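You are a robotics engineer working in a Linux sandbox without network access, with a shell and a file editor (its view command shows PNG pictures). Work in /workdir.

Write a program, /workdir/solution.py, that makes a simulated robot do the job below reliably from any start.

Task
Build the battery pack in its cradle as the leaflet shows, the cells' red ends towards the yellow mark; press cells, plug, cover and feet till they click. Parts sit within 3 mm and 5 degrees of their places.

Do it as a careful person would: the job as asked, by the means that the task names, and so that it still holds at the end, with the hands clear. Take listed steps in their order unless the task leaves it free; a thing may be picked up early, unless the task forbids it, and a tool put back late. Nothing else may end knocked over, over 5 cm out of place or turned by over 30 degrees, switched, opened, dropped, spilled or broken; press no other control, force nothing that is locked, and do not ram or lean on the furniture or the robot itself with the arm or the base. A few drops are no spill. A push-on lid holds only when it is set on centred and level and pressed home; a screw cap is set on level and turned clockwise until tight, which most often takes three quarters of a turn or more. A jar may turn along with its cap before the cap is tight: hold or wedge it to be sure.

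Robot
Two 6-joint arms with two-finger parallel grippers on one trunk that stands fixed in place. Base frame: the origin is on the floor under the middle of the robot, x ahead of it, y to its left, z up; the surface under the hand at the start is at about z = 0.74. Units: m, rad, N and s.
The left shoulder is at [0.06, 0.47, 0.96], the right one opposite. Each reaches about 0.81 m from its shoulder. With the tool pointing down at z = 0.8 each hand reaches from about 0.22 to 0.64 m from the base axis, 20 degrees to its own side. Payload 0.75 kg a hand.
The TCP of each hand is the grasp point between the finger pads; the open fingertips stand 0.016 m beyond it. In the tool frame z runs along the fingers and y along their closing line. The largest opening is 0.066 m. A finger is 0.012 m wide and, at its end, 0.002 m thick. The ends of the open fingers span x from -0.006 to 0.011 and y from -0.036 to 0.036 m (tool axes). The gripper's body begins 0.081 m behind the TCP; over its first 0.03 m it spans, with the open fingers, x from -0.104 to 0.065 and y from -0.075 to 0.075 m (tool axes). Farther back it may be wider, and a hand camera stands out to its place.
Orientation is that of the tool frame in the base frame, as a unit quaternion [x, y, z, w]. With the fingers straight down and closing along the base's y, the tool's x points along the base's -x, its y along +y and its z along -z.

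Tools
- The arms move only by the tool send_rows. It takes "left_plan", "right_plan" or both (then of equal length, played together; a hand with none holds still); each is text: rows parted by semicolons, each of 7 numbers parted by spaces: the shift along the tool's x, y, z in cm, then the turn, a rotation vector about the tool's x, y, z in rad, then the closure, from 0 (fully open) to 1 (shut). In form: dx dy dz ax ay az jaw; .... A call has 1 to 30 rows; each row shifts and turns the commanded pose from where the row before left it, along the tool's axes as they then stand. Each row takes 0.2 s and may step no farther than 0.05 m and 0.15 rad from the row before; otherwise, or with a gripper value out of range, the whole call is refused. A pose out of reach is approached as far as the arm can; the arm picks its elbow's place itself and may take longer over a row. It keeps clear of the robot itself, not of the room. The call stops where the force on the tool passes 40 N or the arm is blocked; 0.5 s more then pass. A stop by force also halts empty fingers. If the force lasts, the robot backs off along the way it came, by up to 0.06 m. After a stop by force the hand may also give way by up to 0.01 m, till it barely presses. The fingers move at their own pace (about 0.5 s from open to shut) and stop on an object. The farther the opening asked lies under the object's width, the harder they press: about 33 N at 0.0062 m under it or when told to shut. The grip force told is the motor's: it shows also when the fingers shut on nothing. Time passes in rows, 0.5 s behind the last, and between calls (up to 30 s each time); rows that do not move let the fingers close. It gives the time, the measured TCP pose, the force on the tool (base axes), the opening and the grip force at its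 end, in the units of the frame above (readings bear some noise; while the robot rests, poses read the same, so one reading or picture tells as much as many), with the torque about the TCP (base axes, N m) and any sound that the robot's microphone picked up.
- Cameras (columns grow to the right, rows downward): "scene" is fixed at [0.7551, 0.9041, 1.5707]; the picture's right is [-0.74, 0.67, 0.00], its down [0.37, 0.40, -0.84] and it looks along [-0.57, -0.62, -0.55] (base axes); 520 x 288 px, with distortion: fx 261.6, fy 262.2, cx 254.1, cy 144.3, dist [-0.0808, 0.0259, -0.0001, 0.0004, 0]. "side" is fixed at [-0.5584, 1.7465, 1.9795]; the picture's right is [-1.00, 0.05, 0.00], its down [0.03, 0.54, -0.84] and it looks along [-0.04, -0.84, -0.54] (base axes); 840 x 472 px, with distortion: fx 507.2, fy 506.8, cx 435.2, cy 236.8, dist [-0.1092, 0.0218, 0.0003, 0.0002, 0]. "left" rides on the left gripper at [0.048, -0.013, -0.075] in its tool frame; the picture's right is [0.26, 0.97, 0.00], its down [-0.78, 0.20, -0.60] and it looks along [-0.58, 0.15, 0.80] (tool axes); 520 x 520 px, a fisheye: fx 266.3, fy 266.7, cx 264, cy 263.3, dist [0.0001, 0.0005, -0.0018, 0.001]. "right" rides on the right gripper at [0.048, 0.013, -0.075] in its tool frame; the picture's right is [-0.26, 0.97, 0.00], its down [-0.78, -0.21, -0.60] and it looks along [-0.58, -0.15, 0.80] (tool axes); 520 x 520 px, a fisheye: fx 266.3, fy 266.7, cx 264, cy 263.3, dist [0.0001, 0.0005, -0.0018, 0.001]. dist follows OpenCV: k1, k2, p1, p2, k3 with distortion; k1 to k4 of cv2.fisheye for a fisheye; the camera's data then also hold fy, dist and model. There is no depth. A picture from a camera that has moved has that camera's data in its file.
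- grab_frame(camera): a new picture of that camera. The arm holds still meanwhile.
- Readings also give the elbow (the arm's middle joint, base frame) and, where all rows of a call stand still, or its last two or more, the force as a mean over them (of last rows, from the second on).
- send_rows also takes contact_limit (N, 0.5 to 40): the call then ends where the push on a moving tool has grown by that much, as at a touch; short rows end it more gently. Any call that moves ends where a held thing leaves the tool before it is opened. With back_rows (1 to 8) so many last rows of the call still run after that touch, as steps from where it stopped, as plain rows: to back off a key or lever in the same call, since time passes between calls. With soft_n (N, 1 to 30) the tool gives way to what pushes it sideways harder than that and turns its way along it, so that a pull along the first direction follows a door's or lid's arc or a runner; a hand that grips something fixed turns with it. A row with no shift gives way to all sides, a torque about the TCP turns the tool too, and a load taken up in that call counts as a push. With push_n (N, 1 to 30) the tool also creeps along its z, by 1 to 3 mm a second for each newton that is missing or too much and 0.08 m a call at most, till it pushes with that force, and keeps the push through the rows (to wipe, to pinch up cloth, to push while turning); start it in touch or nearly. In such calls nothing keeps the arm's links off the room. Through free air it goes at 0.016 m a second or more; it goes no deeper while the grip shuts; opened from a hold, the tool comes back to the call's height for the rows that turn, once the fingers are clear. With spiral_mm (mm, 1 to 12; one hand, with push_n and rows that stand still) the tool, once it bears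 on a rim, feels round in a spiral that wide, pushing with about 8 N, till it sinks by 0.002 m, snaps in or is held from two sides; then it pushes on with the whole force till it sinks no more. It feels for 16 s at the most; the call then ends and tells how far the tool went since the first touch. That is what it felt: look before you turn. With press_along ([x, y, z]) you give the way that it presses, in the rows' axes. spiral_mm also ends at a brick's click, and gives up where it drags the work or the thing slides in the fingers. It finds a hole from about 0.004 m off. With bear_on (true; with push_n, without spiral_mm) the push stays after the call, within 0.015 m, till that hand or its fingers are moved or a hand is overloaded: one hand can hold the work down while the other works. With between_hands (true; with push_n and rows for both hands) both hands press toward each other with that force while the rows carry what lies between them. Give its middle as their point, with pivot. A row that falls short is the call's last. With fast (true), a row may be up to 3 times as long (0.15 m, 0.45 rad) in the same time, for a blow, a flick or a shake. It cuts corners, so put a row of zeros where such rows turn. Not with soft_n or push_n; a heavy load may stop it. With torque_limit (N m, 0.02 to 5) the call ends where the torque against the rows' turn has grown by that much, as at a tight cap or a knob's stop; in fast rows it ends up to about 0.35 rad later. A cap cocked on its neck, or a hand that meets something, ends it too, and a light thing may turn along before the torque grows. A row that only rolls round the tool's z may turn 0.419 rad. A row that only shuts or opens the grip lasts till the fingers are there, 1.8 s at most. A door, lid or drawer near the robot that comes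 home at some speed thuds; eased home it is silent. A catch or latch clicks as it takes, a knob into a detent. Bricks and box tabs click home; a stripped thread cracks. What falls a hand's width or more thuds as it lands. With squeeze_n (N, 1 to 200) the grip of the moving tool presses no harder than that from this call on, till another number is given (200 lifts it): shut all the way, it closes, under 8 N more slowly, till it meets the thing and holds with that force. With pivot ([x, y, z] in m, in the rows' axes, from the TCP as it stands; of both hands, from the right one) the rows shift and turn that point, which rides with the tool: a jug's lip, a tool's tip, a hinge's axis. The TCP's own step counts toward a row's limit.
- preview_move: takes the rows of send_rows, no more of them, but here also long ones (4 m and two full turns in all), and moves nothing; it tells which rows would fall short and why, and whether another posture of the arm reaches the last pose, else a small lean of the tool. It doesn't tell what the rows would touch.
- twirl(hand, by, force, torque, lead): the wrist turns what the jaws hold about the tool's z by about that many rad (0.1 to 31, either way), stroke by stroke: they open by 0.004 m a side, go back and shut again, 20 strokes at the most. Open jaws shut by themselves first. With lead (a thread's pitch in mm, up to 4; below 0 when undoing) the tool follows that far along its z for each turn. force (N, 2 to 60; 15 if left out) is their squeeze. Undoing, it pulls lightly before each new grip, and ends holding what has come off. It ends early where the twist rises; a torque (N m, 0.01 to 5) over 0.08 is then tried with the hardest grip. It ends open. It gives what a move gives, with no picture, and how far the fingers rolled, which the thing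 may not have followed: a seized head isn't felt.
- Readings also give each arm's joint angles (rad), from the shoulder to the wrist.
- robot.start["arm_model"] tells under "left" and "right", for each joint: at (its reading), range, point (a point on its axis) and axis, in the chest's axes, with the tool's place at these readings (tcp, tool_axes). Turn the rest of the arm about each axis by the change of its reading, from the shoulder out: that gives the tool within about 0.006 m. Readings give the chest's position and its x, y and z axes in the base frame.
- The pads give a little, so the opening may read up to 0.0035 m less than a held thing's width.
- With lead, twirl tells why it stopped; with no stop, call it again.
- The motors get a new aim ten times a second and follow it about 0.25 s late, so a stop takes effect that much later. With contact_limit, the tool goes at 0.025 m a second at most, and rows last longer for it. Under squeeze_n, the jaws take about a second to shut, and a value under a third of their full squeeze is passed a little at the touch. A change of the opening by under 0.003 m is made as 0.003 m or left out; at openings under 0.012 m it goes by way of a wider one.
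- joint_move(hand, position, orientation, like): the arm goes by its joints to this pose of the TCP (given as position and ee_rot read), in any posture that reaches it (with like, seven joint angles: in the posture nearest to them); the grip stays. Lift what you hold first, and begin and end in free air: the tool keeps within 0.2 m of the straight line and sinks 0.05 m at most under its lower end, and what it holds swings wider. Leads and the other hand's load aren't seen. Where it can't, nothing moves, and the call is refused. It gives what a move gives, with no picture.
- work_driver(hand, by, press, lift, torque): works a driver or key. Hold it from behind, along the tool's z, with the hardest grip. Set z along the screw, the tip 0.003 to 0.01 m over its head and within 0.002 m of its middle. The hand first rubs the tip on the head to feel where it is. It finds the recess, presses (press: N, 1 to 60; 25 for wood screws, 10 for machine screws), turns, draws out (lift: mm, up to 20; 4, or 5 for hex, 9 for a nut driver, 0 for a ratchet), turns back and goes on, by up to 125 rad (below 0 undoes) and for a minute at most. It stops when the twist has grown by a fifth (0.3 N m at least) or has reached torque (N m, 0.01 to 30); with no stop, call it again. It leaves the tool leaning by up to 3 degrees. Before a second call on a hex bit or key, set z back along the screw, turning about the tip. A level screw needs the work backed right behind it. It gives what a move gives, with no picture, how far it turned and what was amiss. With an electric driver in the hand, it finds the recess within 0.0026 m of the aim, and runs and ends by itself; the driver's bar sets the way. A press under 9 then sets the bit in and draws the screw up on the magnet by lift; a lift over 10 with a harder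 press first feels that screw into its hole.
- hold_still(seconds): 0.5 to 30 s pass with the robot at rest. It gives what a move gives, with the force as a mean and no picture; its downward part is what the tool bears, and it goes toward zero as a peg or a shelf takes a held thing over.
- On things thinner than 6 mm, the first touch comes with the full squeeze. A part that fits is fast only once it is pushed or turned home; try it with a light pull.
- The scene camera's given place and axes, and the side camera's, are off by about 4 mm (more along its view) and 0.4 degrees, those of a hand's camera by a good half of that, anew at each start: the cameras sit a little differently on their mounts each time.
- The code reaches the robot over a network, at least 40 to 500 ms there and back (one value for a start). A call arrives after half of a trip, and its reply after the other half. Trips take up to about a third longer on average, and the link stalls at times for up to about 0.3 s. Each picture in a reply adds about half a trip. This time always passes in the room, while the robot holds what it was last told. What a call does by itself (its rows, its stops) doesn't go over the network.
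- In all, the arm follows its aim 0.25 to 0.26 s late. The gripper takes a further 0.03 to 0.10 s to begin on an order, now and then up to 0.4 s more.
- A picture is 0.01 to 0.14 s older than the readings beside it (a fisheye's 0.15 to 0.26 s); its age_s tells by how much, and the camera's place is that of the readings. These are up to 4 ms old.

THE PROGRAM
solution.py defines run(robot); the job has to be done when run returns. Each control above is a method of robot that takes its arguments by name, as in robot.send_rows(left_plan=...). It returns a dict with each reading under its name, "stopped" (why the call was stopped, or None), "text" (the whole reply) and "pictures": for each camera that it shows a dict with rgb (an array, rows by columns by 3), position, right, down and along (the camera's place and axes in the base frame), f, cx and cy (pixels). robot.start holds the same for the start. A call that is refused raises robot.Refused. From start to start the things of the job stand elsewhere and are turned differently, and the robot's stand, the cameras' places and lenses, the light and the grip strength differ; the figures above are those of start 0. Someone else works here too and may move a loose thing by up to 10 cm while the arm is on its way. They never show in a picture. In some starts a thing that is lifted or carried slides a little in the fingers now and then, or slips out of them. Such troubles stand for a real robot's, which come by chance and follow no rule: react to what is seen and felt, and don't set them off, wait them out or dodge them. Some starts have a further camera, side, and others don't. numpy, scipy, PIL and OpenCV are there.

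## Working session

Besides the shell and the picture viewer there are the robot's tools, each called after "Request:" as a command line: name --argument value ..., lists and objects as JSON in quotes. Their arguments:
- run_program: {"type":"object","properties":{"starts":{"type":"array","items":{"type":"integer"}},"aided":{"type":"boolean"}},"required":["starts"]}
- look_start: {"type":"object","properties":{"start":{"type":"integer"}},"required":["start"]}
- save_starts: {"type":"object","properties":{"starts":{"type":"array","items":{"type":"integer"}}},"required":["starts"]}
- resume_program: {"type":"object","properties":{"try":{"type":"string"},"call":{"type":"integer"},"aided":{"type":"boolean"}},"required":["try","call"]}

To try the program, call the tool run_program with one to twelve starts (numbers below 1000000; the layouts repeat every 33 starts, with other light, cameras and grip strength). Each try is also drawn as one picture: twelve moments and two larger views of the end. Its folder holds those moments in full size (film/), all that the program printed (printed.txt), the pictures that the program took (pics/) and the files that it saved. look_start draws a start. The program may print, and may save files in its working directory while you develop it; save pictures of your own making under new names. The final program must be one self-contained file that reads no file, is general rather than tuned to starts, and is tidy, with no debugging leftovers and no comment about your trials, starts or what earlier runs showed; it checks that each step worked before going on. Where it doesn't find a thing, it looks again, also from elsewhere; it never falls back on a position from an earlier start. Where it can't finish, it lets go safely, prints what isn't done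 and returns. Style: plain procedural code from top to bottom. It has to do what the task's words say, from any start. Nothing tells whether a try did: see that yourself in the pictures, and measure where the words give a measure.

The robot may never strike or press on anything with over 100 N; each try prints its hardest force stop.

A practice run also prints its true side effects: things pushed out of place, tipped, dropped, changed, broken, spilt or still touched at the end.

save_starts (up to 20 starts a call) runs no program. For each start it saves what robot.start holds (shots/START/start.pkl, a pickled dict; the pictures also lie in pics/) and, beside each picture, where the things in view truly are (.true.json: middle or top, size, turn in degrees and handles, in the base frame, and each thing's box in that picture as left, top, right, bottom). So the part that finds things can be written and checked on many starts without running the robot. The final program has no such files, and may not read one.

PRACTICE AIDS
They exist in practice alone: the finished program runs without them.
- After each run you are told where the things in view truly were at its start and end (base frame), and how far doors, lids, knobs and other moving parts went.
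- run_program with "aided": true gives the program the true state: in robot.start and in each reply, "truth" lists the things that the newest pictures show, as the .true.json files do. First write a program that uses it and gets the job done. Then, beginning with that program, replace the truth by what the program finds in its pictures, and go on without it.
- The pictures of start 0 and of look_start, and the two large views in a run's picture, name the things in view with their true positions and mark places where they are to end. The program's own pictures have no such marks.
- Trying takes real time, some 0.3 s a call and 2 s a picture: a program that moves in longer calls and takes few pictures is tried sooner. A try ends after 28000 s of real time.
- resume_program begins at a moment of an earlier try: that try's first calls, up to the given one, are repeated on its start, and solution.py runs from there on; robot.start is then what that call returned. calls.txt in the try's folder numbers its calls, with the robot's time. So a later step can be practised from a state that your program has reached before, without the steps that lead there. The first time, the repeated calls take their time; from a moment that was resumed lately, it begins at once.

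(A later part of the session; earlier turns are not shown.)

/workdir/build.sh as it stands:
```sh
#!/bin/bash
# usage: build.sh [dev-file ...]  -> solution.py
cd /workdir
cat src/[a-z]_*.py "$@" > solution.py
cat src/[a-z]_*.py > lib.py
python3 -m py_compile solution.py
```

```bash
cd /workdir; for s in 239 214 203; do echo == $s; awk '/PLAN board/{f=1} f' runs/047_start$s/notes.txt | grep -v "settle\|station\|push\|jaw" | cut -c1-130 | head -48; done
```

```text
== 239
[597|84] PLAN board left seat0 cost 0.8 lean 5 6 from [386.7  59.7 744.4] to [493.9  57.8 748.6]
[605|85]  track True [-0.5  0.4 -0.2 -0.8 -0.   0.2] 116 0.82
[608|86]  track True [ 0.4  0.4 -0.  -0.1 -0.1  0. ] 88 0.62
[616|87]  grip True [-0.7 -0.3  0.  -0.5  0.2 -0.2] [(44, 0.86), (49, 0.96), (45, 0.87)] w 0.4
[616|87] TAKE True [20.1  0.2 12.  11.6  0.2 14.3]
[619|88]  grip True [ 0.5  0.   0.   0.3  0.  -0. ] [(23, 0.44), (35, 0.67), (23, 0.44)] w 0.4
[621|89]  grip True [-0.1  0.   0.   0.2  0.2 -0. ] [(38, 0.73), (46, 0.88), (37, 0.71)] w 0.4
[632|89] LOWER True clicks 0
[636|90]  offset [-0.3  1.2 -0.1  3.3  0.1  0. ] 121 0.85
[636|90] VERDICT True
[636|90] HOME True False
[636|90] PUT board False
[636|90] PLAN board left seat0 cost 4.8 lean 3 0 from [495.   58.7 748.6] to [493.8  58.4 748.6]
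[643|91]  track False [-1.  -1.5  0.1 -0.1  0.   0. ] 70 0.49
[662|99] SURVEY 1116012
[673|99] TAKE False 
[686|101] CLOSELY board 0
[695|102]  offset [-0.1 -0.1  0.1  0.1  0.1 -0. ] 122 0.97
[695|102] VERDICT True
[695|102] HOME True False
[695|102] PLAN board left seat0 cost 4.1 lean 5 6 from [493.7  58.2 748.8] to [493.8  58.1 748.6]
[700|103]  track True [-0.8  0.5 -0.   1.1 -0.1  0. ] 126 0.89
[702|104]  track True [-0.1 -0.  -0.   0.1 -0.   0. ] 86 0.61
[715|105]  grip True [ 1.  -0.5 -0.1  0.1  0.1 -0.1] [(15, 0.27), (29, 0.55), (18, 0.33)] w 0.4
[715|105] TAKE True [-19.7   0.6  15.2 -11.2   0.6  17.5]
[718|106]  grip True [ 0.2  0.   0.   0.  -0.3 -0.2] [(22, 0.42), (34, 0.64), (22, 0.42)] w 0.4
[719|107]  grip True [ 0.   0.1  0.2 -1.2 -0.1 -0. ] [(35, 0.66), (30, 0.57), (33, 0.63)] w 0.4
[730|107] LOWER True clicks 0
[734|108]  offset [-0.5  1.1 -0.1  3.2  0.1  0.2] 111 0.78
[734|108] VERDICT True
[734|108] HOME True False
[734|108] PUT board False
[734|108] PLAN board left seat0 cost 5.8 lean 6 6 from [495.5  59.1 748.6] to [494.4  58.6 748.6]
[736|109]  track True [ 0.3 -0.  -0.1  0.8  0.  -0.1] 126 0.89
[738|110]  track True [-0.4  0.   0.1  0.4 -0.1  0.1] 90 0.63
[748|111]  grip True [ 0.8 -0.1  0.1 -1.1  0.1 -0.2] [(23, 0.42), (41, 0.77), (24, 0.44)] w 0.4
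[748|111] TAKE True [-19.5  -0.2  15.2 -11.   -0.2  17.6]
[751|112]  grip True [-0.7  0.   0.1 -0.6 -0.2 -0. ] [(27, 0.5), (40, 0.74), (26, 0.49)] w 0.4
[754|113]  grip True [ 0.1  0.1 -0.   0.4  0.   0. ] [(44, 0.81), (49, 0.91), (42, 0.76)] w 0.4
[765|113] LOWER True clicks 0
[769|114]  offset [ 0.   1.4 -0.   3.8 -0.1 -0.1] 119 0.84
[769|114] VERDICT True
[769|114] HOME True True
[769|114] PUT board True
[787|122] SURVEY 1116112
== 214
[479|70] PLAN board left seat0 cost 3.4 lean 12 11 from [364.7  -5.2 744.2] to [495.4   8.7 748.1]
[485|71]  track True [-1.9  0.   0.1 -0.5 -0.  -0.1] 135 0.95
[487|72]  track True [ 1.3  0.3 -0.3 -0.1 -0.   0.1] 85 0.60
[494|73]  grip True [-0.3 -0.   0.1 -0.  -0.2 -0. ] [(32, 0.84), (33, 0.87), (31, 0.82)] w 0.4
[494|73] TAKE True [34.2  0.  12.2 26.   0.  15.4]
[497|74]  grip True [ 0.1 -0.2  0.1  0.3 -0.1  0.1] [(18, 0.47), (28, 0.74), (18, 0.47)] w 0.4
[500|75]  grip True [ 0.   0.  -0.  -0.  -0.  -0.1] [(23, 0.61), (34, 0.89), (23, 0.61)] w 0.4
[518|75] LOWER True clicks 0
[524|76]  offset [ 1.6  0.8  0.   2.1 -0.1  0. ] 122 0.86
[524|76] VERDICT True
[524|76] HOME True False
[524|76] PUT board False
[524|76] PLAN board left seat0 cost 7.2 lean 12 11 from [495.9   7.3 748.1] to [495.1   8.9 748.1]
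[526|77]  track True [ 0.2  0.1 -0.1  0.5 -0.  -0.1] 131 0.92
[528|78]  track True [ 0.3 -0.2 -0.2  0.5  0.   0.1] 101 0.71
[539|79]  grip True [-0.1  0.  -0.  -0.  -0.1 -0. ] [(17, 0.42), (19, 0.46), (16, 0.39)] w 0.6
[539|79] TAKE True [-34.   -0.   15.6 -25.8  -0.   18.8]
[541|80]  grip True [-0.7  0.1 -0.2 -0.  -0.3  0. ] [(18, 0.44), (30, 0.71), (18, 0.44)] w 0.6
[543|81]  grip True [ 0.1 -0.1  0.1 -0.6  0.3 -0.1] [(27, 0.66), (33, 0.8), (27, 0.66)] w 0.6
[555|81] LOWER True clicks 0
[560|82]  offset [ 1.   1.  -0.   1.8 -0.   0.1] 126 0.89
[560|82] VERDICT True
[560|82] HOME True False
[560|82] PUT board False
[560|82] PLAN board left seat0 cost 6.8 lean 12 11 from [496.4   7.8 748.1] to [495.3   8.7 748.1]
[562|83]  track True [-0.  -0.1  0.1  0.5 -0.1 -0.1] 131 0.92
[565|84]  track True [ 0.2 -0.2 -0.1  0.2  0.  -0.1] 85 0.60
[576|85]  grip True [-0.1  0.1  0.  -0.5 -0.  -0.1] [(13, 0.32), (22, 0.54), (13, 0.32)] w 0.4
[576|85] TAKE True [-33.   -0.3  15.  -24.8  -0.3  18.2]
[579|86]  grip True [ 0.  -0.  -0.   0.2 -0.1  0. ] [(27, 0.66), (38, 0.93), (29, 0.69)] w 0.4
[580|87]  grip True [-0.1  0.1 -0.   0.1  0.1  0. ] [(29, 0.71), (37, 0.9), (28, 0.68)] w 0.4
[591|87] LOWER True clicks 0
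[596|88]  offset [ 0.3  1.  -0.   1.9 -0.3  0. ] 130 0.92
[596|88] VERDICT True
[596|88] HOME True False
[596|88] PUT board False
[596|88] PLAN board right seat0 cost 7.0 lean 17 18 from [496.4   8.7 748.1] to [495.4   9.  748.1]
[606|89]  track True [-1.1  0.4 -0.   0.7  0.   0. ] 124 0.87
[608|90]  track True [ 0.9 -0.4 -0.3  0.5  0.1 -0.6] 78 0.55
[620|91]  grip True [ 0.3  0.2 -0.  -0.4  0.1  0.5] [(21, 0.51), (23, 0.55), (22, 0.54)] w 0.4
[620|91] TAKE True [33.3 -0.6 15.  25.5 -0.5 19. ]
[623|92]  grip True [-0.2 -0.  -0.1  1.   0.1 -0.2] [(15, 0.36), (37, 0.9), (14, 0.33)] w 0.4
[625|93]  grip True [-0.   0.  -0.   0.5  0.   0.1] [(22, 0.54), (28, 0.68), (22, 0.54)] w 0.4
[638|93] LOWER True clicks 0
[643|94]  offset [1.2 0.1 0.2 0.1 0.8 0.1] 110 0.87
[643|94] VERDICT True
[643|94] HOME True True
[643|94] PUT board True
== 203
[668|104] PLAN board right seat0 cost 0.7 lean 0 0 from [383.9 -67.6 744.1] to [494.9 -90.1 748.4]
[676|105]  track True [ 0.2  0.  -0.2 -0.5 -0.  -0. ] 94 0.66
[678|106]  track True [ 0.   0.2  0.   0.  -0.   0.1] 101 0.71
[684|107]  grip True [ 0.5 -0.3 -0.  -0.2 -0.2  0.3] [(42, 0.64), (58, 0.88), (47, 0.72)] w 0.4
[684|107] TAKE True [-5.3  0.3 12.7  3.4  0.2 14.1]
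[691|108]  grip True [ 0.2 -0.1 -0.  -0.3 -0.1 -0.2] [(28, 0.42), (53, 0.8), (28, 0.42)] w 0.4
[692|109]  grip True [ 0.  -0.   0.1  0.5 -0.2 -0.1] [(40, 0.61), (56, 0.85), (41, 0.62)] w 0.4
[704|109] LOWER True clicks 0
[708|110]  offset [-0.6 -0.9  0.1 -2.5 -0.5  0. ] 133 0.94
[708|110] VERDICT True
[708|110] HOME True False
[708|110] PUT board False
[708|110] PLAN board right seat0 cost 4.4 lean 2 0 from [494.  -89.7 748.5] to [494.9 -90.3 748.4]
[714|111]  track True [ 1.2  1.3 -0.2  1.   0.  -0.2] 110 0.77
[716|112]  track True [ 0.4 -0.4  0.1  0.1  0.   0.1] 75 0.53
[727|113]  grip True [-0.4  0.2  0.   0.2  0.   0.1] [(23, 0.43), (37, 0.69), (32, 0.62)] w 0.4
[727|113] TAKE True [18.9 -0.2 15.6 10.2 -0.2 17. ]
[729|114]  grip True [-0.1  0.1  0.   0.  -0.  -0.1] [(22, 0.41), (34, 0.63), (31, 0.6)] w 0.4
[732|115]  grip True [-0.5  0.   0.  -0.1  0.1  0. ] [(24, 0.44), (43, 0.81), (34, 0.65)] w 0.4
[741|115] LOWER True clicks 0
[745|116]  offset [ 0.5  0.9  0.1  3.   0.4 -0. ] 136 0.96
[745|116] VERDICT True
[745|116] HOME True False
[745|116] PUT board False
[745|116] PLAN board right seat0 cost 4.4 lean 3 0 from [495.8 -90.9 748.5] to [494.8 -90.4 748.4]
[752|117]  track True [-0.5 -1.1  0.1 -0.1 -0.  -0.1] 75 0.53
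[754|118]  track True [ 1.1 -0.1  0.1 -0.  -0.   0. ] 71 0.50
[764|119]  grip True [-0.  -0.6  0.1 -1.1 -0.1  0.1] [(35, 0.52), (49, 0.73), (46, 0.67)] w 0.4
[764|119] TAKE True [-5.   0.3 15.1  3.7  0.3 16.5]
[766|120]  grip True [-0.1  0.   0.  -0.  -0.  -0.1] [(23, 0.34), (42, 0.63), (32, 0.46)] w 0.4
[768|121]  grip True [-0.2  0.1  0.1  0.7  0.1 -0.1] [(40, 0.6), (49, 0.73), (48, 0.7)] w 0.4
[777|121] LOWER True clicks 0
[781|122]  offset [-1.4 -1.5 -0.  -2.8 -0.1 -0.1] 124 0.87
[781|122] VERDICT True
[781|122] HOME True False
[781|122] PUT board False
[781|122] PLAN board right seat0 cost 4.3 lean 2 0 from [493.5 -88.4 748.3] to [495.  -89.9 748.4]
[783|123]  track True [ 1.6 -0.6  0.2 -0.5 -0.  -0. ] 100 0.70
[785|124]  track True [-0.5 -0.1  0.2  0.  -0.   0. ] 71 0.50
[796|125]  grip True [-0.  -0.1  0.1  0.6  0.  -0. ] [(25, 0.37), (55, 0.81), (25, 0.37)] w 0.4
[796|125] TAKE True [-4.   0.3 15.   4.7  0.3 16.4]
[797|126]  grip True [ 0.1 -0.  -0.  -0.2 -0.1  0.1] [(30, 0.44), (56, 0.82), (28, 0.41)] w 0.4
[799|127]  grip True [-0.  -0.1  0.1  0.  -0.2 -0. ] [(40, 0.59), (57, 0.84), (41, 0.6)] w 0.4
[811|127] LOWER True clicks 0
[815|128]  offset [-0.6 -1.6  0.  -3.2 -0.1 -0.1] 129 0.91
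[815|128] VERDICT True
[815|128] HOME True True
[815|128] PUT board True
```

```bash
cd /workdir && ./build.sh dev/trace.py && timeout 250 ./py tsmoke.py runs/034_start126 2>&1 | tail -5
```

```text
behind [np.False_, np.False_] []
park cell left 2.0 [-0.22  0.13]
park cell left 2.9 [ 0.16 -0.09]
park cell left 7.0 [-0.1   0.09]
{'holder': (1, 0), 'shell': (1, 0), 'cover': (1, 0), 'cell': (6, 3), 'board': (1, 0), 'plug': (1, 0), 'foot': (2, 0)}
```

Request:
run_program --starts '[250,251,252,253,254,255,256,257,258,259,260,261]'

```text
start 250: the program ran to its end; ended at 793 s after 452 calls; force stops 1, the hardest at 40 N; side effects: none; picture: runs/048_start250/film.png
truly, at the start (base frame, m): battery shell middle [0.393, 0.158, 0.747], turned 175.0 degrees; protection board middle [0.354, -0.034, 0.753], turned -90.0 degrees; battery cell middle [0.541, -0.153, 0.754], turned -150.0 degrees; battery cell middle [0.447, 0.072, 0.749], turned -149.0 degrees; battery cell middle [0.356, -0.222, 0.749], turned 104.0 degrees; battery cell middle [0.435, -0.129, 0.753], turned 152.0 degrees; battery cell middle [0.588, -0.286, 0.749], turned -43.0 degrees; battery cell middle [0.594, -0.094, 0.749], turned 59.0 degrees; plug block middle [0.564, -0.387, 0.748], turned -135.0 degrees; battery cover middle [0.392, -0.393, 0.75], turned -87.0 degrees; rubber foot middle [0.435, -0.196, 0.746], turned -128.0 degrees; rubber foot middle [0.461, -0.475, 0.746], turned 20.0 degrees; cell holder middle [0.315, -0.034, 0.745], turned -90.0 degrees; laptop drive middle [0.492, 0.275, 0.795], turned -125.0 degrees; drive holder middle [0.492, 0.275, 0.753], turned -125.0 degrees; leaflet middle [0.717, 0.006, 0.873], turned -82.0 degrees
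truly, at the end (base frame, m): battery shell middle [0.492, -0.099, 0.753], turned -90.0 degrees; battery cell middle [0.506, -0.16, 0.758], turned -90.0 degrees; battery cell middle [0.478, -0.02, 0.758], turned -91.0 degrees; battery cell middle [0.507, -0.09, 0.758], turned -90.0 degrees; battery cell middle [0.478, -0.09, 0.758], turned -90.0 degrees; battery cell middle [0.477, -0.16, 0.759], turned -90.0 degrees; plug block middle [0.492, -0.21, 0.759], turned -90.0 degrees; battery cover middle [0.492, -0.09, 0.763], turned 90.0 degrees; rubber foot middle [0.492, -0.012, 0.777], turned -91.0 degrees; rubber foot middle [0.492, -0.168, 0.777], turned -91.0 degrees; green network lead middle [0.465, 0.415, 0.743]; dusty fan middle [0.447, -0.57, 0.746], turned -78.0 degrees; laptop drive middle [0.492, 0.275, 0.795], turned -125.0 degrees; drive holder middle [0.492, 0.275, 0.753], turned -125.0 degrees; green plug middle [0.542, 0.461, 0.746], turned -90.0 degrees; green plug middle [0.542, 0.369, 0.746], turned -90.0 degrees
S1116112 anchor spiral S1116112 sh+ ce+ ce+ ce+ ce+ ce+ ce+ bo+ anchor spiral pl+ anchor spiral co+ fo+ fo+ S1116112 clicks 10 cpu 81

start 251: the program ran to its end; ended at 1015 s after 621 calls; force stops 0; side effects: none; picture: runs/048_start251/film.png
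truly, at the start (base frame, m): battery shell middle [0.415, 0.121, 0.747], turned 20.0 degrees; protection board middle [0.404, -0.127, 0.753], turned -89.0 degrees; battery cell middle [0.47, -0.154, 0.755], turned -48.0 degrees; battery cell middle [0.492, -0.027, 0.755], turned -11.0 degrees; battery cell middle [0.528, -0.102, 0.755], turned 93.0 degrees; battery cell middle [0.355, -0.01, 0.753], turned 134.0 degrees; battery cell middle [0.285, -0.328, 0.749], turned -78.0 degrees; battery cell middle [0.572, -0.229, 0.749], turned -163.0 degrees; plug block middle [0.611, -0.353, 0.748], turned -137.0 degrees; battery cover middle [0.437, -0.305, 0.75], turned 2.0 degrees; rubber foot middle [0.543, -0.376, 0.746], turned -101.0 degrees; rubber foot middle [0.296, -0.434, 0.746], turned -101.0 degrees; dusty fan middle [0.447, -0.57, 0.746], turned -78.0 degrees; cell holder middle [0.365, -0.127, 0.745], turned -89.0 degrees; laptop drive middle [0.492, 0.275, 0.795], turned -125.0 degrees; thumb nut middle [0.49, -0.698, 0.781], turned -90.0 degrees
truly, at the end (base frame, m): battery shell middle [0.493, -0.1, 0.753], turned -90.0 degrees; protection board middle [0.495, -0.09, 0.764], turned 90.0 degrees; battery cell middle [0.507, -0.091, 0.758], turned -90.0 degrees; battery cell middle [0.478, -0.161, 0.758], turned -90.0 degrees; battery cell middle [0.478, -0.091, 0.758], turned -90.0 degrees; battery cell middle [0.507, -0.161, 0.758], turned -89.0 degrees; battery cell middle [0.478, -0.021, 0.758], turned -90.0 degrees; plug block middle [0.493, -0.211, 0.759], turned -90.0 degrees; battery cover middle [0.493, -0.091, 0.763], turned -90.0 degrees; rubber foot middle [0.492, -0.169, 0.777], turned -90.0 degrees; rubber foot middle [0.493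, -0.013, 0.777], turned 90.0 degrees; green network lead middle [0.466, 0.415, 0.743]; dusty fan middle [0.447, -0.57, 0.746], turned -78.0 degrees; laptop drive middle [0.492, 0.275, 0.795], turned -125.0 degrees; drive holder middle [0.492, 0.275, 0.753], turned -125.0 degrees; green plug middle [0.542, 0.461, 0.746], turned -90.0 degrees
S1116112 anchor spiral anchor spiral anchor spiral anchor spiral S1116112 sh+ ce+ ce+ ce+ ce+ ce+ slip S1116112 ce- ce+ S1116112 bo+ pl+ anchor spiral co+ fo+ tips+ fo+ S1116112 clicks 10 cpu 104

start 252: the program ran to its end; ended at 921 s after 518 calls; force stops 1, the hardest at 40 N; side effects: none; picture: runs/048_start252/film.png
truly, at the start (base frame, m): battery shell middle [0.451, 0.163, 0.747], turned 16.0 degrees; protection board middle [0.392, -0.05, 0.753], turned -90.0 degrees; battery cell middle [0.287, 0.058, 0.749], turned -90.0 degrees; battery cell middle [0.555, -0.001, 0.752], turned 34.0 degrees; battery cell middle [0.345, -0.03, 0.753], turned -180.0 degrees; battery cell middle [0.465, -0.07, 0.755], turned -164.0 degrees; battery cell middle [0.566, -0.161, 0.749], turned 6.0 degrees; battery cell middle [0.618, -0.387, 0.749], turned -29.0 degrees; plug block middle [0.557, -0.095, 0.748], turned 25.0 degrees; battery cover middle [0.418, -0.256, 0.75], turned -167.0 degrees; rubber foot middle [0.445, -0.397, 0.746], turned 66.0 degrees; rubber foot middle [0.311, -0.418, 0.746], turned 177.0 degrees; cell holder middle [0.353, -0.05, 0.745], turned -90.0 degrees; laptop drive middle [0.492, 0.325, 0.795], turned -125.0 degrees; drive holder middle [0.492, 0.325, 0.753], turned -125.0 degrees; dusty fan middle [0.447, -0.52, 0.746], turned -78.0 degrees
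truly, at the end (base frame, m): battery shell middle [0.492, -0.051, 0.753], turned -90.0 degrees; battery cell middle [0.507, 0.028, 0.759], turned -90.0 degrees; battery cell middle [0.477, -0.042, 0.758], turned -90.0 degrees; battery cell middle [0.506, -0.112, 0.758], turned -89.0 degrees; battery cell middle [0.506, -0.042, 0.759], turned -90.0 degrees; battery cell middle [0.478, 0.028, 0.758], turned -90.0 degrees; battery cell middle [0.477, -0.112, 0.759], turned -90.0 degrees; plug block middle [0.492, -0.161, 0.759], turned -90.0 degrees; battery cover middle [0.492, -0.042, 0.763], turned 90.0 degrees; rubber foot middle [0.492, -0.12, 0.777], turned -90.0 degrees; rubber foot middle [0.492, 0.036, 0.777], turned 90.0 degrees; dusty fan middle [0.447, -0.52, 0.746], turned -78.0 degrees; green network lead middle [0.466, 0.465, 0.743]; laptop drive middle [0.492, 0.325, 0.795], turned -125.0 degrees; drive holder middle [0.492, 0.325, 0.753], turned -125.0 degrees; green plug middle [0.542, 0.419, 0.746], turned -90.0 degrees
S1116112 anchor spiral S1116112 sh+ ce+ ce+ ce+ ce+ ce+ ce+ anchor spiral S1116112 bo+ pl+ anchor spiral co+ S1116112 fo+ fo+ S1116112 clicks 10 cpu 96

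start 253: the program ran to its end; ended at 818 s after 492 calls; force stops 0; side effects: none; picture: runs/048_start253/film.png
truly, at the start (base frame, m): battery shell middle [0.425, 0.235, 0.747], turned -16.0 degrees; protection board middle [0.373, -0.012, 0.753], turned -81.0 degrees; battery cell middle [0.464, 0.04, 0.755], turned 119.0 degrees; battery cell middle [0.522, 0.168, 0.749], turned 0.0 degrees; battery cell middle [0.41, -0.012, 0.749], turned 47.0 degrees; battery cell middle [0.604, -0.005, 0.749], turned -66.0 degrees; battery cell middle [0.326, -0.061, 0.753], turned -68.0 degrees; battery cell middle [0.342, -0.139, 0.753], turned 47.0 degrees; plug block middle [0.553, -0.081, 0.748], turned -53.0 degrees; battery cover middle [0.564, -0.257, 0.75], turned -90.0 degrees; rubber foot middle [0.396, -0.318, 0.746], turned 129.0 degrees; rubber foot middle [0.629, -0.311, 0.746], turned -177.0 degrees; cell holder middle [0.334, -0.019, 0.745], turned -81.0 degrees; laptop drive middle [0.492, 0.375, 0.795], turned -125.0 degrees; drive holder middle [0.492, 0.375, 0.753], turned -125.0 degrees
truly, at the end (base frame, m): battery shell middle [0.491, 0.0, 0.753], turned -90.0 degrees; protection board middle [0.491, 0.01, 0.758], turned -90.0 degrees; battery cell middle [0.477, -0.061, 0.758], turned -90.0 degrees; battery cell middle [0.506, 0.079, 0.759], turned -91.0 degrees; battery cell middle [0.506, 0.009, 0.758], turned -91.0 degrees; battery cell middle [0.506, -0.061, 0.759], turned -91.0 degrees; plug block middle [0.491, -0.11, 0.759], turned -90.0 degrees; battery cover middle [0.491, 0.009, 0.763], turned -90.0 degrees; rubber foot middle [0.491, -0.069, 0.777], turned -90.0 degrees; rubber foot middle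 [0.492, 0.087, 0.777], turned -90.0 degrees; dusty fan middle [0.447, -0.47, 0.746], turned -78.0 degrees; laptop drive middle [0.492, 0.375, 0.795], turned -125.0 degrees; green network lead middle [0.465, 0.515, 0.743]; drive holder middle [0.492, 0.375, 0.753], turned -125.0 degrees; thumb nut middle [0.49, -0.598, 0.781], turned -90.0 degrees; clamp bar middle [0.49, -0.628, 0.777], turned -90.0 degrees
S1116112 S1116112 sh+ ce+ ce+ ce+ ce+ ce+ ce+ bo+ anchor spiral pl+ anchor spiral co+ fo+ fo+ S1116112 clicks 10 cpu 88

start 254: the program ran to its end; ended at 931 s after 514 calls; force stops 0; side effects: none; picture: runs/048_start254/film.png
truly, at the start (base frame, m): battery shell middle [0.427, 0.249, 0.747], turned 10.0 degrees; protection board middle [0.392, 0.0, 0.753], turned -90.0 degrees; battery cell middle [0.468, 0.052, 0.755], turned -77.0 degrees; battery cell middle [0.489, -0.037, 0.755], turned -74.0 degrees; battery cell middle [0.554, 0.138, 0.749], turned -81.0 degrees; battery cell middle [0.561, 0.037, 0.749], turned -108.0 degrees; battery cell middle [0.291, 0.009, 0.749], turned 81.0 degrees; battery cell middle [0.377, 0.149, 0.749], turned -179.0 degrees; plug block middle [0.544, -0.274, 0.748], turned -111.0 degrees; battery cover middle [0.427, -0.188, 0.75], turned 8.0 degrees; rubber foot middle [0.442, -0.103, 0.746], turned -77.0 degrees; rubber foot middle [0.48, -0.291, 0.746], turned 38.0 degrees; cell holder middle [0.353, 0.0, 0.745], turned -90.0 degrees; laptop drive middle [0.492, 0.375, 0.795], turned -125.0 degrees; drive holder middle [0.492, 0.375, 0.753], turned -125.0 degrees
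truly, at the end (base frame, m): battery shell middle [0.492, 0.0, 0.753], turned -90.0 degrees; protection board middle [0.492, 0.008, 0.758], turned -90.0 degrees; battery cell middle [0.506, -0.061, 0.758], turned -90.0 degrees; battery cell middle [0.477, -0.061, 0.758], turned -90.0 degrees; battery cell middle [0.507, 0.009, 0.758], turned -91.0 degrees; battery cell middle [0.507, 0.079, 0.758], turned -91.0 degrees; battery cell middle [0.478, 0.079, 0.759], turned -91.0 degrees; plug block middle [0.492, -0.111, 0.759], turned -89.0 degrees; battery cover middle [0.492, 0.009, 0.763], turned -90.0 degrees; rubber foot middle [0.492, -0.069, 0.777], turned -90.0 degrees; rubber foot middle [0.492, 0.087, 0.777], turned 90.0 degrees; laptop drive middle [0.492, 0.375, 0.795], turned -125.0 degrees; dusty fan middle [0.447, -0.47, 0.746], turned -78.0 degrees; green network lead middle [0.465, 0.515, 0.743]; drive holder middle [0.492, 0.375, 0.753], turned -125.0 degrees; thumb nut middle [0.49, -0.598, 0.781], turned -90.0 degrees
S1116112 S1116112 sh+ ce+ ce+ ce+ ce+ ce- ce+ ce+ bo+ anchor spiral tips+ pl+ co+ fo+ fo+ S1116112 clicks 10 cpu 81

start 255: the program ran to its end; ended at 1004 s after 611 calls; force stops 0; side effects: none; picture: runs/048_start255/film.png
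truly, at the start (base frame, m): battery shell middle [0.465, 0.177, 0.747], turned 5.0 degrees; protection board middle [0.429, -0.036, 0.753], turned -104.0 degrees; battery cell middle [0.357, -0.015, 0.753], turned 165.0 degrees; battery cell middle [0.403, 0.127, 0.749], turned -164.0 degrees; battery cell middle [0.612, 0.062, 0.749], turned 122.0 degrees; battery cell middle [0.522, 0.066, 0.755], turned -126.0 degrees; battery cell middle [0.516, -0.037, 0.755], turned 25.0 degrees; battery cell middle [0.626, -0.203, 0.749], turned -87.0 degrees; plug block middle [0.605, -0.284, 0.748], turned 60.0 degrees; battery cover middle [0.487, -0.205, 0.75], turned 2.0 degrees; rubber foot middle [0.498, -0.34, 0.746], turned -157.0 degrees; rubber foot middle [0.481, -0.27, 0.746], turned -2.0 degrees; cell holder middle [0.391, -0.027, 0.745], turned -104.0 degrees; laptop drive middle [0.542, 0.375, 0.795], turned -125.0 degrees; drive holder middle [0.542, 0.375, 0.753], turned -125.0 degrees; green plug middle [0.592, 0.469, 0.746], turned -90.0 degrees
truly, at the end (base frame, m): battery shell middle [0.543, -0.001, 0.753], turned -90.0 degrees; protection board middle [0.542, 0.009, 0.758], turned -90.0 degrees; battery cell middle [0.557, 0.008, 0.759], turned -90.0 degrees; battery cell middle [0.557, 0.078, 0.759], turned -91.0 degrees; battery cell middle [0.528, 0.078, 0.758], turned -91.0 degrees; battery cell middle [0.528, 0.008, 0.758], turned -90.0 degrees; battery cell middle [0.557, -0.062, 0.758], turned -90.0 degrees; battery cell middle [0.528, -0.062, 0.759], turned -90.0 degrees; plug block middle [0.543, -0.111, 0.759], turned -89.0 degrees; battery cover middle [0.543, 0.008, 0.763], turned -90.0 degrees; rubber foot middle [0.543,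 0.086, 0.777], turned -90.0 degrees; rubber foot middle [0.543, -0.07, 0.777], turned 90.0 degrees; laptop drive middle [0.542, 0.375, 0.795], turned -125.0 degrees; dusty fan middle [0.497, -0.47, 0.746], turned -78.0 degrees; green network lead middle [0.516, 0.515, 0.743]; drive holder middle [0.542, 0.375, 0.753], turned -125.0 degrees
S1116112 slip S1116112 S1116112 sh+ ce+ ce+ ce+ ce+ ce+ slip S1116112 ce+ bo+ pl+ co+ fo+ fo+ S1116112 clicks 10 cpu 119

start 256: the program ran to its end; ended at 832 s after 518 calls; force stops 0; side effects: none; picture: runs/048_start256/film.png
truly, at the start (base frame, m): battery shell middle [0.402, 0.175, 0.747], turned 173.0 degrees; protection board middle [0.381, -0.082, 0.753], turned -91.0 degrees; battery cell middle [0.461, -0.12, 0.755], turned 52.0 degrees; battery cell middle [0.249, 0.035, 0.749], turned -66.0 degrees; battery cell middle [0.424, 0.073, 0.752], turned 8.0 degrees; battery cell middle [0.438, 0.024, 0.753], turned -5.0 degrees; battery cell middle [0.579, -0.229, 0.749], turned -72.0 degrees; battery cell middle [0.562, -0.084, 0.749], turned -115.0 degrees; plug block middle [0.583, -0.395, 0.748], turned 57.0 degrees; battery cover middle [0.411, -0.272, 0.75], turned -2.0 degrees; rubber foot middle [0.365, -0.373, 0.746], turned -8.0 degrees; rubber foot middle [0.546, 0.05, 0.746], turned 99.0 degrees; cell holder middle [0.342, -0.081, 0.745], turned -91.0 degrees; laptop drive middle [0.492, 0.325, 0.795], turned -125.0 degrees; drive holder middle [0.492, 0.325, 0.753], turned -125.0 degrees; leaflet middle [0.721, -0.052, 0.873], turned -92.0 degrees
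truly, at the end (base frame, m): battery shell middle [0.492, -0.05, 0.753], turned -90.0 degrees; protection board middle [0.492, -0.042, 0.758], turned -90.0 degrees; battery cell middle [0.506, -0.111, 0.758], turned -90.0 degrees; battery cell middle [0.506, 0.029, 0.758], turned -91.0 degrees; battery cell middle [0.477, -0.041, 0.758], turned -90.0 degrees; battery cell middle [0.506, -0.041, 0.758], turned -90.0 degrees; battery cell middle [0.477, -0.111, 0.759], turned -90.0 degrees; battery cell middle [0.478, 0.029, 0.758], turned -89.0 degrees; plug block middle [0.492, -0.161, 0.759], turned -90.0 degrees; battery cover middle [0.492, -0.041, 0.763], turned -90.0 degrees; rubber foot middle [0.492, -0.119, 0.777], turned 90.0 degrees; rubber foot middle [0.492, 0.037, 0.777], turned 90.0 degrees; green network lead middle [0.465, 0.465, 0.743]; laptop drive middle [0.492, 0.325, 0.795], turned -125.0 degrees; dusty fan middle [0.447, -0.52, 0.746], turned -78.0 degrees; drive holder middle [0.492, 0.325, 0.753], turned -125.0 degrees
S1116112 S1116112 sh+ ce+ ce+ ce+ ce+ ce+ ce+ bo+ pl+ co+ fo+ fo+ S1116112 clicks 10 cpu 91

start 257: the program ran to its end; ended at 1220 s after 668 calls; force stops 0; side effects: none; picture: runs/048_start257/film.png
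truly, at the start (base frame, m): battery shell middle [0.557, 0.259, 0.747], turned 101.0 degrees; protection board middle [0.392, 0.1, 0.753], turned -90.0 degrees; battery cell middle [0.315, 0.346, 0.749], turned 79.0 degrees; battery cell middle [0.423, 0.342, 0.749], turned -74.0 degrees; battery cell middle [0.341, -0.137, 0.749], turned -65.0 degrees; battery cell middle [0.35, 0.216, 0.753], turned 74.0 degrees; battery cell middle [0.509, -0.247, 0.749], turned 94.0 degrees; battery cell middle [0.279, 0.043, 0.749], turned -89.0 degrees; plug block middle [0.335, -0.228, 0.748], turned 93.0 degrees; battery cover middle [0.503, -0.078, 0.75], turned 180.0 degrees; rubber foot middle [0.393, -0.301, 0.746], turned 73.0 degrees; rubber foot middle [0.438, 0.111, 0.746], turned -33.0 degrees; laptop drive middle [0.492, 0.475, 0.795], turned -125.0 degrees; cell holder middle [0.353, 0.1, 0.745], turned -90.0 degrees; drive holder middle [0.492, 0.475, 0.753], turned -125.0 degrees; leaflet middle [0.746, 0.167, 0.873], turned -96.0 degrees
truly, at the end (base frame, m): battery shell middle [0.491, 0.101, 0.753], turned -90.0 degrees; protection board middle [0.491, 0.109, 0.758], turned 90.0 degrees; battery cell middle [0.506, 0.04, 0.758], turned -90.0 degrees; battery cell middle [0.477, 0.11, 0.758], turned -91.0 degrees; battery cell middle [0.477, 0.04, 0.758], turned -90.0 degrees; battery cell middle [0.506, 0.18, 0.759], turned -90.0 degrees; battery cell middle [0.477, 0.18, 0.758], turned -91.0 degrees; battery cell middle [0.506, 0.11, 0.759], turned -90.0 degrees; plug block middle [0.489, -0.04, 0.755], turned 90.0 degrees; battery cover middle [0.503, -0.079, 0.75], turned 180.0 degrees; rubber foot middle [0.438, 0.111, 0.746], turned -33.0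 degrees; laptop drive middle [0.492, 0.475, 0.795], turned -125.0 degrees; thumb nut middle [0.49, -0.498, 0.781], turned -90.0 degrees; dusty fan middle [0.447, -0.37, 0.746], turned -78.0 degrees; clamp bar middle [0.49, -0.528, 0.777], turned -90.0 degrees; thumb nut middle [0.49, -0.558, 0.781], turned -90.0 degrees
Not done: the plug, the cover, the feet.
S1116112 anchor spiral S1116112out sh- S1116112 sh+ ce+ ce+ ce+ ce+ ce+ ce+ S1116111 bo+ pl- S1116102 close- S1116102 close- S1116102 close- S1116102 close- S1116101 close- S1116102 close- S1116102 close- S1116101 close- S1116102 close- S1116102 close- S1116101 clicks 6 cpu 162

start 258: the program ran to its end; ended at 1065 s after 658 calls; force stops 0; side effects: none; picture: runs/048_start258/film.png
truly, at the start (base frame, m): battery shell middle [0.45, 0.314, 0.747], turned 155.0 degrees; protection board middle [0.442, 0.1, 0.753], turned -90.0 degrees; battery cell middle [0.513, 0.153, 0.755], turned -172.0 degrees; battery cell middle [0.388, -0.095, 0.749], turned -36.0 degrees; battery cell middle [0.507, 0.045, 0.755], turned -76.0 degrees; battery cell middle [0.305, 0.077, 0.749], turned -28.0 degrees; battery cell middle [0.626, 0.067, 0.749], turned -125.0 degrees; battery cell middle [0.49, -0.141, 0.749], turned -130.0 degrees; plug block middle [0.357, -0.127, 0.748], turned -105.0 degrees; battery cover middle [0.601, -0.151, 0.75], turned -109.0 degrees; rubber foot middle [0.486, -0.267, 0.746], turned -153.0 degrees; rubber foot middle [0.402, -0.205, 0.746], turned 31.0 degrees; cell holder middle [0.403, 0.1, 0.745], turned -90.0 degrees; laptop drive middle [0.542, 0.475, 0.795], turned -125.0 degrees; drive holder middle [0.542, 0.475, 0.753], turned -125.0 degrees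; leaflet middle [0.781, 0.03, 0.873], turned -91.0 degrees
truly, at the end (base frame, m): battery shell middle [0.543, 0.099, 0.753], turned -90.0 degrees; protection board middle [0.543, 0.108, 0.758], turned 90.0 degrees; battery cell middle [0.557, 0.178, 0.759], turned -90.0 degrees; battery cell middle [0.528, 0.038, 0.758], turned -91.0 degrees; battery cell middle [0.557, 0.038, 0.758], turned -89.0 degrees; battery cell middle [0.557, 0.108, 0.759], turned -91.0 degrees; battery cell middle [0.528, 0.108, 0.758], turned -90.0 degrees; battery cell middle [0.528, 0.178, 0.759], turned -91.0 degrees; plug block middle [0.543, -0.011, 0.759], turned -90.0 degrees; battery cover middle [0.543, 0.108, 0.763], turned -90.0 degrees; rubber foot middle [0.543, 0.03, 0.777], turned -90.0 degrees; rubber foot middle [0.543, 0.186, 0.777], turned -91.0 degrees; dusty fan middle [0.497, -0.37, 0.746], turned -78.0 degrees; laptop drive middle [0.542, 0.475, 0.795], turned -125.0 degrees; thumb nut middle [0.54, -0.498, 0.781], turned -90.0 degrees; clamp bar middle [0.54, -0.528, 0.777], turned -90.0 degrees
S1116112 S1116112 S1116112 sh+ ce+ ce+ ce+ ce+ ce+ ce+ bo+ anchor spiral S1116112 pl+ co+ fo+ fo+ S1116112 clicks 10 cpu 120

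start 259: the program ran to its end; ended at 871 s after 496 calls; force stops 0; side effects: none; picture: runs/048_start259/film.png
truly, at the start (base frame, m): battery shell middle [0.429, 0.29, 0.747], turned 1.0 degrees; protection board middle [0.38, 0.093, 0.753], turned -85.0 degrees; battery cell middle [0.322, 0.216, 0.752], turned -41.0 degrees; battery cell middle [0.456, 0.158, 0.755], turned -172.0 degrees; battery cell middle [0.485, 0.084, 0.755], turned -118.0 degrees; battery cell middle [0.617, -0.025, 0.749], turned -108.0 degrees; battery cell middle [0.589, 0.086, 0.749], turned 108.0 degrees; battery cell middle [0.544, 0.192, 0.753], turned -146.0 degrees; plug block middle [0.351, -0.206, 0.748], turned -3.0 degrees; battery cover middle [0.53, -0.163, 0.75], turned 124.0 degrees; rubber foot middle [0.35, -0.145, 0.746], turned 43.0 degrees; rubber foot middle [0.341, -0.075, 0.746], turned -24.0 degrees; cell holder middle [0.342, 0.09, 0.745], turned -85.0 degrees; laptop drive middle [0.492, 0.475, 0.795], turned -125.0 degrees; drive holder middle [0.492, 0.475, 0.753], turned -125.0 degrees
truly, at the end (base frame, m): battery shell middle [0.492, 0.1, 0.753], turned -90.0 degrees; protection board middle [0.492, 0.109, 0.758], turned 90.0 degrees; battery cell middle [0.506, 0.109, 0.758], turned -91.0 degrees; battery cell middle [0.477, 0.109, 0.759], turned -91.0 degrees; battery cell middle [0.506, 0.179, 0.759], turned -91.0 degrees; battery cell middle [0.477, 0.039, 0.759], turned -91.0 degrees; plug block middle [0.491, -0.011, 0.759], turned -90.0 degrees; battery cover middle [0.492, 0.109, 0.763], turned -90.0 degrees; rubber foot middle [0.491, 0.187, 0.777], turned 90.0 degrees; rubber foot middle [0.492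, 0.031, 0.777], turned -89.0 degrees; laptop drive middle [0.492, 0.475, 0.795], turned -125.0 degrees; thumb nut middle [0.49, -0.498, 0.781], turned -90.0 degrees; dusty fan middle [0.447, -0.37, 0.746], turned -78.0 degrees; clamp bar middle [0.49, -0.528, 0.777], turned -90.0 degrees; thumb nut middle [0.49, -0.558, 0.781], turned -90.0 degrees; drive holder middle [0.492, 0.475, 0.753], turned -125.0 degrees
S1116112 S1116112 sh+ ce+ ce+ ce+ ce+ ce+ ce+ bo+ pl+ co+ tips+ fo+ tips+ fo+ S1116112 clicks 10 cpu 88

start 260: the program ran to its end; ended at 1028 s after 599 calls; force stops 1, the hardest at 40 N; side effects: none; picture: runs/048_start260/film.png
truly, at the start (base frame, m): battery shell middle [0.476, 0.268, 0.747], turned -27.0 degrees; protection board middle [0.392, 0.05, 0.753], turned -90.0 degrees; battery cell middle [0.435, -0.058, 0.749], turned -104.0 degrees; battery cell middle [0.559, 0.097, 0.749], turned 118.0 degrees; battery cell middle [0.479, 0.103, 0.755], turned 100.0 degrees; battery cell middle [0.325, 0.072, 0.755], turned -143.0 degrees; battery cell middle [0.426, -0.329, 0.749], turned 140.0 degrees; battery cell middle [0.326, -0.134, 0.749], turned -167.0 degrees; plug block middle [0.563, -0.009, 0.748], turned -48.0 degrees; battery cover middle [0.467, -0.165, 0.75], turned -13.0 degrees; rubber foot middle [0.669, -0.25, 0.746], turned 59.0 degrees; rubber foot middle [0.429, -0.25, 0.746], turned -157.0 degrees; cell holder middle [0.353, 0.05, 0.745], turned -90.0 degrees; dusty fan middle [0.447, -0.42, 0.746], turned -78.0 degrees; laptop drive middle [0.492, 0.425, 0.795], turned -125.0 degrees; drive holder middle [0.492, 0.425, 0.753], turned -125.0 degrees
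truly, at the end (base frame, m): battery shell middle [0.492, 0.05, 0.753], turned -90.0 degrees; protection board middle [0.491, 0.06, 0.758], turned -90.0 degrees; battery cell middle [0.506, -0.011, 0.758], turned -90.0 degrees; battery cell middle [0.477, 0.129, 0.758], turned -91.0 degrees; battery cell middle [0.506, 0.129, 0.759], turned -90.0 degrees; battery cell middle [0.507, 0.059, 0.758], turned -90.0 degrees; battery cell middle [0.477, -0.011, 0.759], turned -90.0 degrees; battery cell middle [0.477, 0.059, 0.758], turned -90.0 degrees; plug block middle [0.492, -0.06, 0.759], turned -90.0 degrees; battery cover middle [0.492, 0.059, 0.763], turned 90.0 degrees; rubber foot middle [0.492, 0.137, 0.777], turned -90.0 degrees; rubber foot middle [0.491, -0.019, 0.777], turned 90.0 degrees; laptop drive middle [0.492, 0.425, 0.795], turned -125.0 degrees; dusty fan middle [0.447, -0.42, 0.746], turned -78.0 degrees; thumb nut middle [0.49, -0.548, 0.781], turned -90.0 degrees; drive holder middle [0.492, 0.425, 0.753], turned -125.0 degrees
S1116112 slip S1116112 S1116112 sh+ ce+ ce+ ce+ ce+ ce+ ce+ anchor spiral S1116112 bo+ pl+ anchor spiral S1116112 co+ anchor spiral S1116112 fo+ fo+ S1116112 clicks 10 cpu 119

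start 261: the program ran to its end; ended at 1069 s after 576 calls; force stops 0; side effects: none; picture: runs/048_start261/film.png
truly, at the start (base frame, m): battery shell middle [0.497, 0.171, 0.747], turned -8.0 degrees; protection board middle [0.439, -0.044, 0.753], turned -89.0 degrees; battery cell middle [0.62, 0.1, 0.749], turned -48.0 degrees; battery cell middle [0.426, -0.169, 0.753], turned -99.0 degrees; battery cell middle [0.529, -0.027, 0.755], turned 134.0 degrees; battery cell middle [0.473, -0.139, 0.749], turned 86.0 degrees; battery cell middle [0.395, -0.065, 0.753], turned -131.0 degrees; battery cell middle [0.709, -0.299, 0.749], turned 109.0 degrees; plug block middle [0.496, -0.323, 0.748], turned 105.0 degrees; battery cover middle [0.505, -0.26, 0.75], turned 1.0 degrees; rubber foot middle [0.607, -0.199, 0.746], turned -121.0 degrees; cell holder middle [0.4, -0.045, 0.745], turned -89.0 degrees
truly, at the end (base frame, m): battery shell middle [0.542, -0.05, 0.753], turned -90.0 degrees; protection board middle [0.542, -0.04, 0.758], turned -90.0 degrees; battery cell middle [0.527, 0.029, 0.759], turned -91.0 degrees; battery cell middle [0.527, -0.111, 0.758], turned -90.0 degrees; battery cell middle [0.556, -0.111, 0.758], turned -90.0 degrees; battery cell middle [0.556, 0.029, 0.759], turned -91.0 degrees; plug block middle [0.542, -0.16, 0.759], turned -91.0 degrees; battery cover middle [0.542, -0.041, 0.763], turned 90.0 degrees; rubber foot middle [0.542, -0.119, 0.777], turned 90.0 degrees; rubber foot middle [0.542, 0.037, 0.777], turned 90.0 degrees; dusty fan middle [0.497, -0.52, 0.746], turned -78.0 degrees; green network lead middle [0.515, 0.465, 0.743]; laptop drive middle [0.542, 0.325, 0.795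], turned -125.0 degrees; drive holder middle [0.542, 0.325, 0.753], turned -125.0 degrees; thumb nut middle [0.54, -0.648, 0.781], turned -90.0 degrees; green plug middle [0.592, 0.419, 0.746], turned -90.0 degrees
S1116112 slip S1116112 S1116112 sh+ slip S1116112 ce- ce+ ce+ slip S1116112 ce+ ce+ ce+ ce+ bo+ pl+ co+ S1116112 fo+ fo+ S1116112 clicks 10 cpu 113
```

```bash
cd /workdir; awk '/PLAN board/{f=1} /PLAN foot/{f=0} f' runs/048_start251/notes.txt | cut -c1-150 | head -75
```

```text
[698|97] PLAN board right seat0 cost 1.5 lean 11 11 from [ 402.2 -123.7  744.7] to [490.7 -87.3 748. ]
[700|98]  track True [ 1.3  0.3 -0.4 -0.2  0.  -0.2] 71 0.51
[702|98]  settle [-0.1 -0.7  1.2] [ 0.4 -0.1  0.1]
[702|99]  track True [-1.4 -0.4 -0.5 -0.2  0.1  0. ] 74 0.58
[703|99]  settle [0.4 0.1 0.8] [ 0.1 -0.2 -0.1]
[705|99]  settle [-1.1 -1.  -0.5] [-0.1 -0.2 -0.2]
[708|100]  grip True [-0.  -0.1 -0.  -0.6 -0.  -0.1] [(54, 0.68), (58, 0.73), (56, 0.7)] w 0.5
[708|100] TAKE True [24.9  0.  12.3 33.1  0.  15.5]
[714|101]  grip True [-0.   0.1 -0.  -0.  -0.1  0. ] [(34, 0.43), (53, 0.67), (33, 0.42)] w 0.5
[714|101]  station [ 0.  -0.9  0.1 -0.   0.   0.1] play [ 0.  -0.1  0.1] [(69, 1.0), (83, 1.0)]
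[716|101]  settle [ 0. -2. -1.] [-0.1  0.2 -0.2]
[716|102]  grip True [-0.  -0.1  0.1  0.3 -0.1 -0.1] [(53, 0.67), (64, 0.81), (53, 0.67)] w 0.5
[716|102]  station [-0.  -0.7 -0.1 -0.   0.   0. ] play [0.  0.  0.1] [(62, 1.0), (72, 1.0)]
[717|102]  settle [-0.2 -0.  -1.2] [ 0. -0.  0.]
[720|102]   push 3 [-1.   0.7  3.1] 10.4
[722|102]   push 8 [-1.1  1.1  3. ] 17.6
[728|102]  settle [2.7 2.9 6.7] [ 0.4 -0.4  0.2]
[730|102] LOWER False clicks 0
[730|103]  grip True [-0.  -0.2  0.2  0.8  0.2  0.6] [(50, 0.63), (64, 0.81), (51, 0.65)] w 0.5
[730|103]  station [-0.   0.1  0.2 -0.   0.  -0. ] play [ 0.   0.9 -0.1] [(64, 1.0), (76, 1.0)]
[731|103]  settle [-1.6 -0.  -0.5] [ 0.1  0.4 -0.1]
[731|104]  grip True [-0.  0. -0. -0.  0. -0.] [(51, 0.65), (61, 0.77), (51, 0.64)] w 0.5
[731|104]  station [-0.  -0.9 -0.3 -0.  -0.  -0.1] play [ 0.  0. -0.] [(61, 1.0), (73, 1.0)]
[737|104]  settle [0.1 0.5 2.3] [ 0.1  0.1 -0. ]
[740|104]   push 3 [0.7 1.1 2.9] 12.1
[742|104]   push 8 [0.7 1.1 2.7] 16.1
[748|104]  settle [ 0.6 -0.4 -0.3] [ 0.  -0.2  0.2]
[748|104] LOWER True clicks 0
[749|104]  jaw 6.0 5.1
[752|105]  station [ 0.4 -0.7  0.2  0.1 -0.1  0. ] play [-0.2  0.   0. ] [(147, 1.0), (161, 1.0)]
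[752|105]  offset [-0.6 -0.7  0.   0.   0.   0.2] 124 0.98
[752|105] HOME True True
[768|113] SURVEY 1116112
[778|113] PUT board True
[786|115] INSPECT True [array([ 1., -0.,  0.])]
[786|115] PLAN plug right spot cost 4.8 lean 29 42 from [ 611.4 -348.9  749.2] to [ 645.  -405.   752.2]
[790|116]  track True [ 1.1 -1.  -0.1 -0.4 -0.   0. ] 97 0.99
[792|116]  settle [-0.7  1.2 -3.2] [0.2 0.3 0.4]
[792|117]  track True [-0.2  0.4  0.1 -0.   0.1  0.1] 91 0.93
[793|117]  settle [-0.2  0.5 -1.3] [0.4 0.2 0.2]
[795|117]  settle [0.2 2.5 0.2] [ 0.2 -0.2  0.1]
[798|118]  grip True [ 0.1 -0.3  0.3 -0.2 -0.5 -0.4] [(60, 1.0), (25, 0.42), (58, 0.98), (60, 1.0), (25, 0.42)] w 39.4
[798|118] TAKE True [-7.3  0.2  0.  -1.8  0.3 -6.9]
[808|119]  grip True [-0.5  0.   0.4 -0.1 -0.3 -0.1] [(61, 1.0), (56, 0.92), (58, 0.95), (61, 1.0), (55, 0.9)] w 39.4
[814|119]  jaw 62.0 62.4
[817|120]  track True [-1.7  1.6  1.1  0.1 -0.3  0.2] 93 0.95
[828|122] INSPECT True [array([-0.,  0.,  1.])]
[828|122] PLAN plug right seat0 cost 0.1 lean 6 6 from [ 647.1 -404.8  751.7] to [ 491.7 -206.6  758.5]
[831|123]  track True [-0.4  0.2  0.3  0.   0.1 -0.1] 96 0.98
[833|123]  settle [ 0.4 -1.  -1.2] [ 0.1 -0.3 -0.3]
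[833|124]  track True [ 0.2 -0.4 -0.3  0.1  0.2 -0.1] 93 0.95
[835|124]  settle [-0.2  0.4 -1.4] [ 0.2  0.2 -0.2]
[837|124]  settle [-0.2 -0.4  0.4] [-0.1  0.2 -0.1]
[840|125]  grip True [ 0.2  0.1  0.1  0.1  0.1 -0.1] [(62, 1.0), (34, 0.55), (55, 0.89), (62, 1.0), (34, 0.55)] w 39.4
[840|125] TAKE True [ 3.8 -0.1 -5.8 -4.7 -0.1 -3.6]
[845|126]  grip True [ 0.1 -0.1  0.2 -0.1 -0.  -0.1] [(25, 0.4), (53, 0.85), (61, 0.98), (26, 0.42), (53, 0.85)] w 39.4
[845|126]  station [ 0.1  0.4  0.1 -0.  -0.1 -0. ] play [ 0.5  0.6 -0. ] [(104, 0.92), (131, 0.96)]
[847|126]  settle [-0.5 -0.6 -2.1] [-0.6  0.2  0.2]
[847|127]  grip True [ 0.1  0.   0.1 -0.  -0.1  0.1] [(8, 0.13), (55, 0.89), (60, 0.97), (27, 0.4), (55, 0.89)] w 39.4
[847|127]  station [-0.5 -0.5 -0.1 -0.  -0.2 -0.1] play [ 0.  -0.1 -0. ] [(114, 0.93), (145, 0.97)]
[852|127]  settle [0.2 0.7 0.9] [ 0.2  0.1 -0.1]
[854|127]   push 3 [0.8 0.1 1.8] 8.7
[856|127]   push 8 [0.7 0.7 1.5] 15.3
[857|127]   SAID heard: snap
[857|127]   push 14 [0.8 0.4 0.5] 19.8
[857|127] LOWER True clicks 1
[858|127]   push 1.0 [0.6 0.4 0.6] 9.2
[860|127]  jaw 50.0 50.2
[863|128]  station [-0.5  0.2  0.2  0.  -0.2 -0. ] play [-0.2 -0.   0. ] [(176, 0.96), (165, 0.96)]
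[863|128] PUT plug True
[863|128] PLAN cover right seat0 cost 0.0 lean 0 0 from [ 437.3 -301.7  740.3] to [491.6 -87.5 753. ]
[867|129]  track True [-0.4 -0.2  0.8 -0.1  0.2 -0.1] 164 1.00
[869|129]  settle [-0.3  0.1 -1.8] [-0.3 -0.1 -0.2]
[869|130]  track True [ 0.4 -0.2 -0.   0.  -0.1  0.1] 156 1.00
[870|130]  settle [-0.4  1.1 -1.1] [-0.   0.1 -0.1]
```

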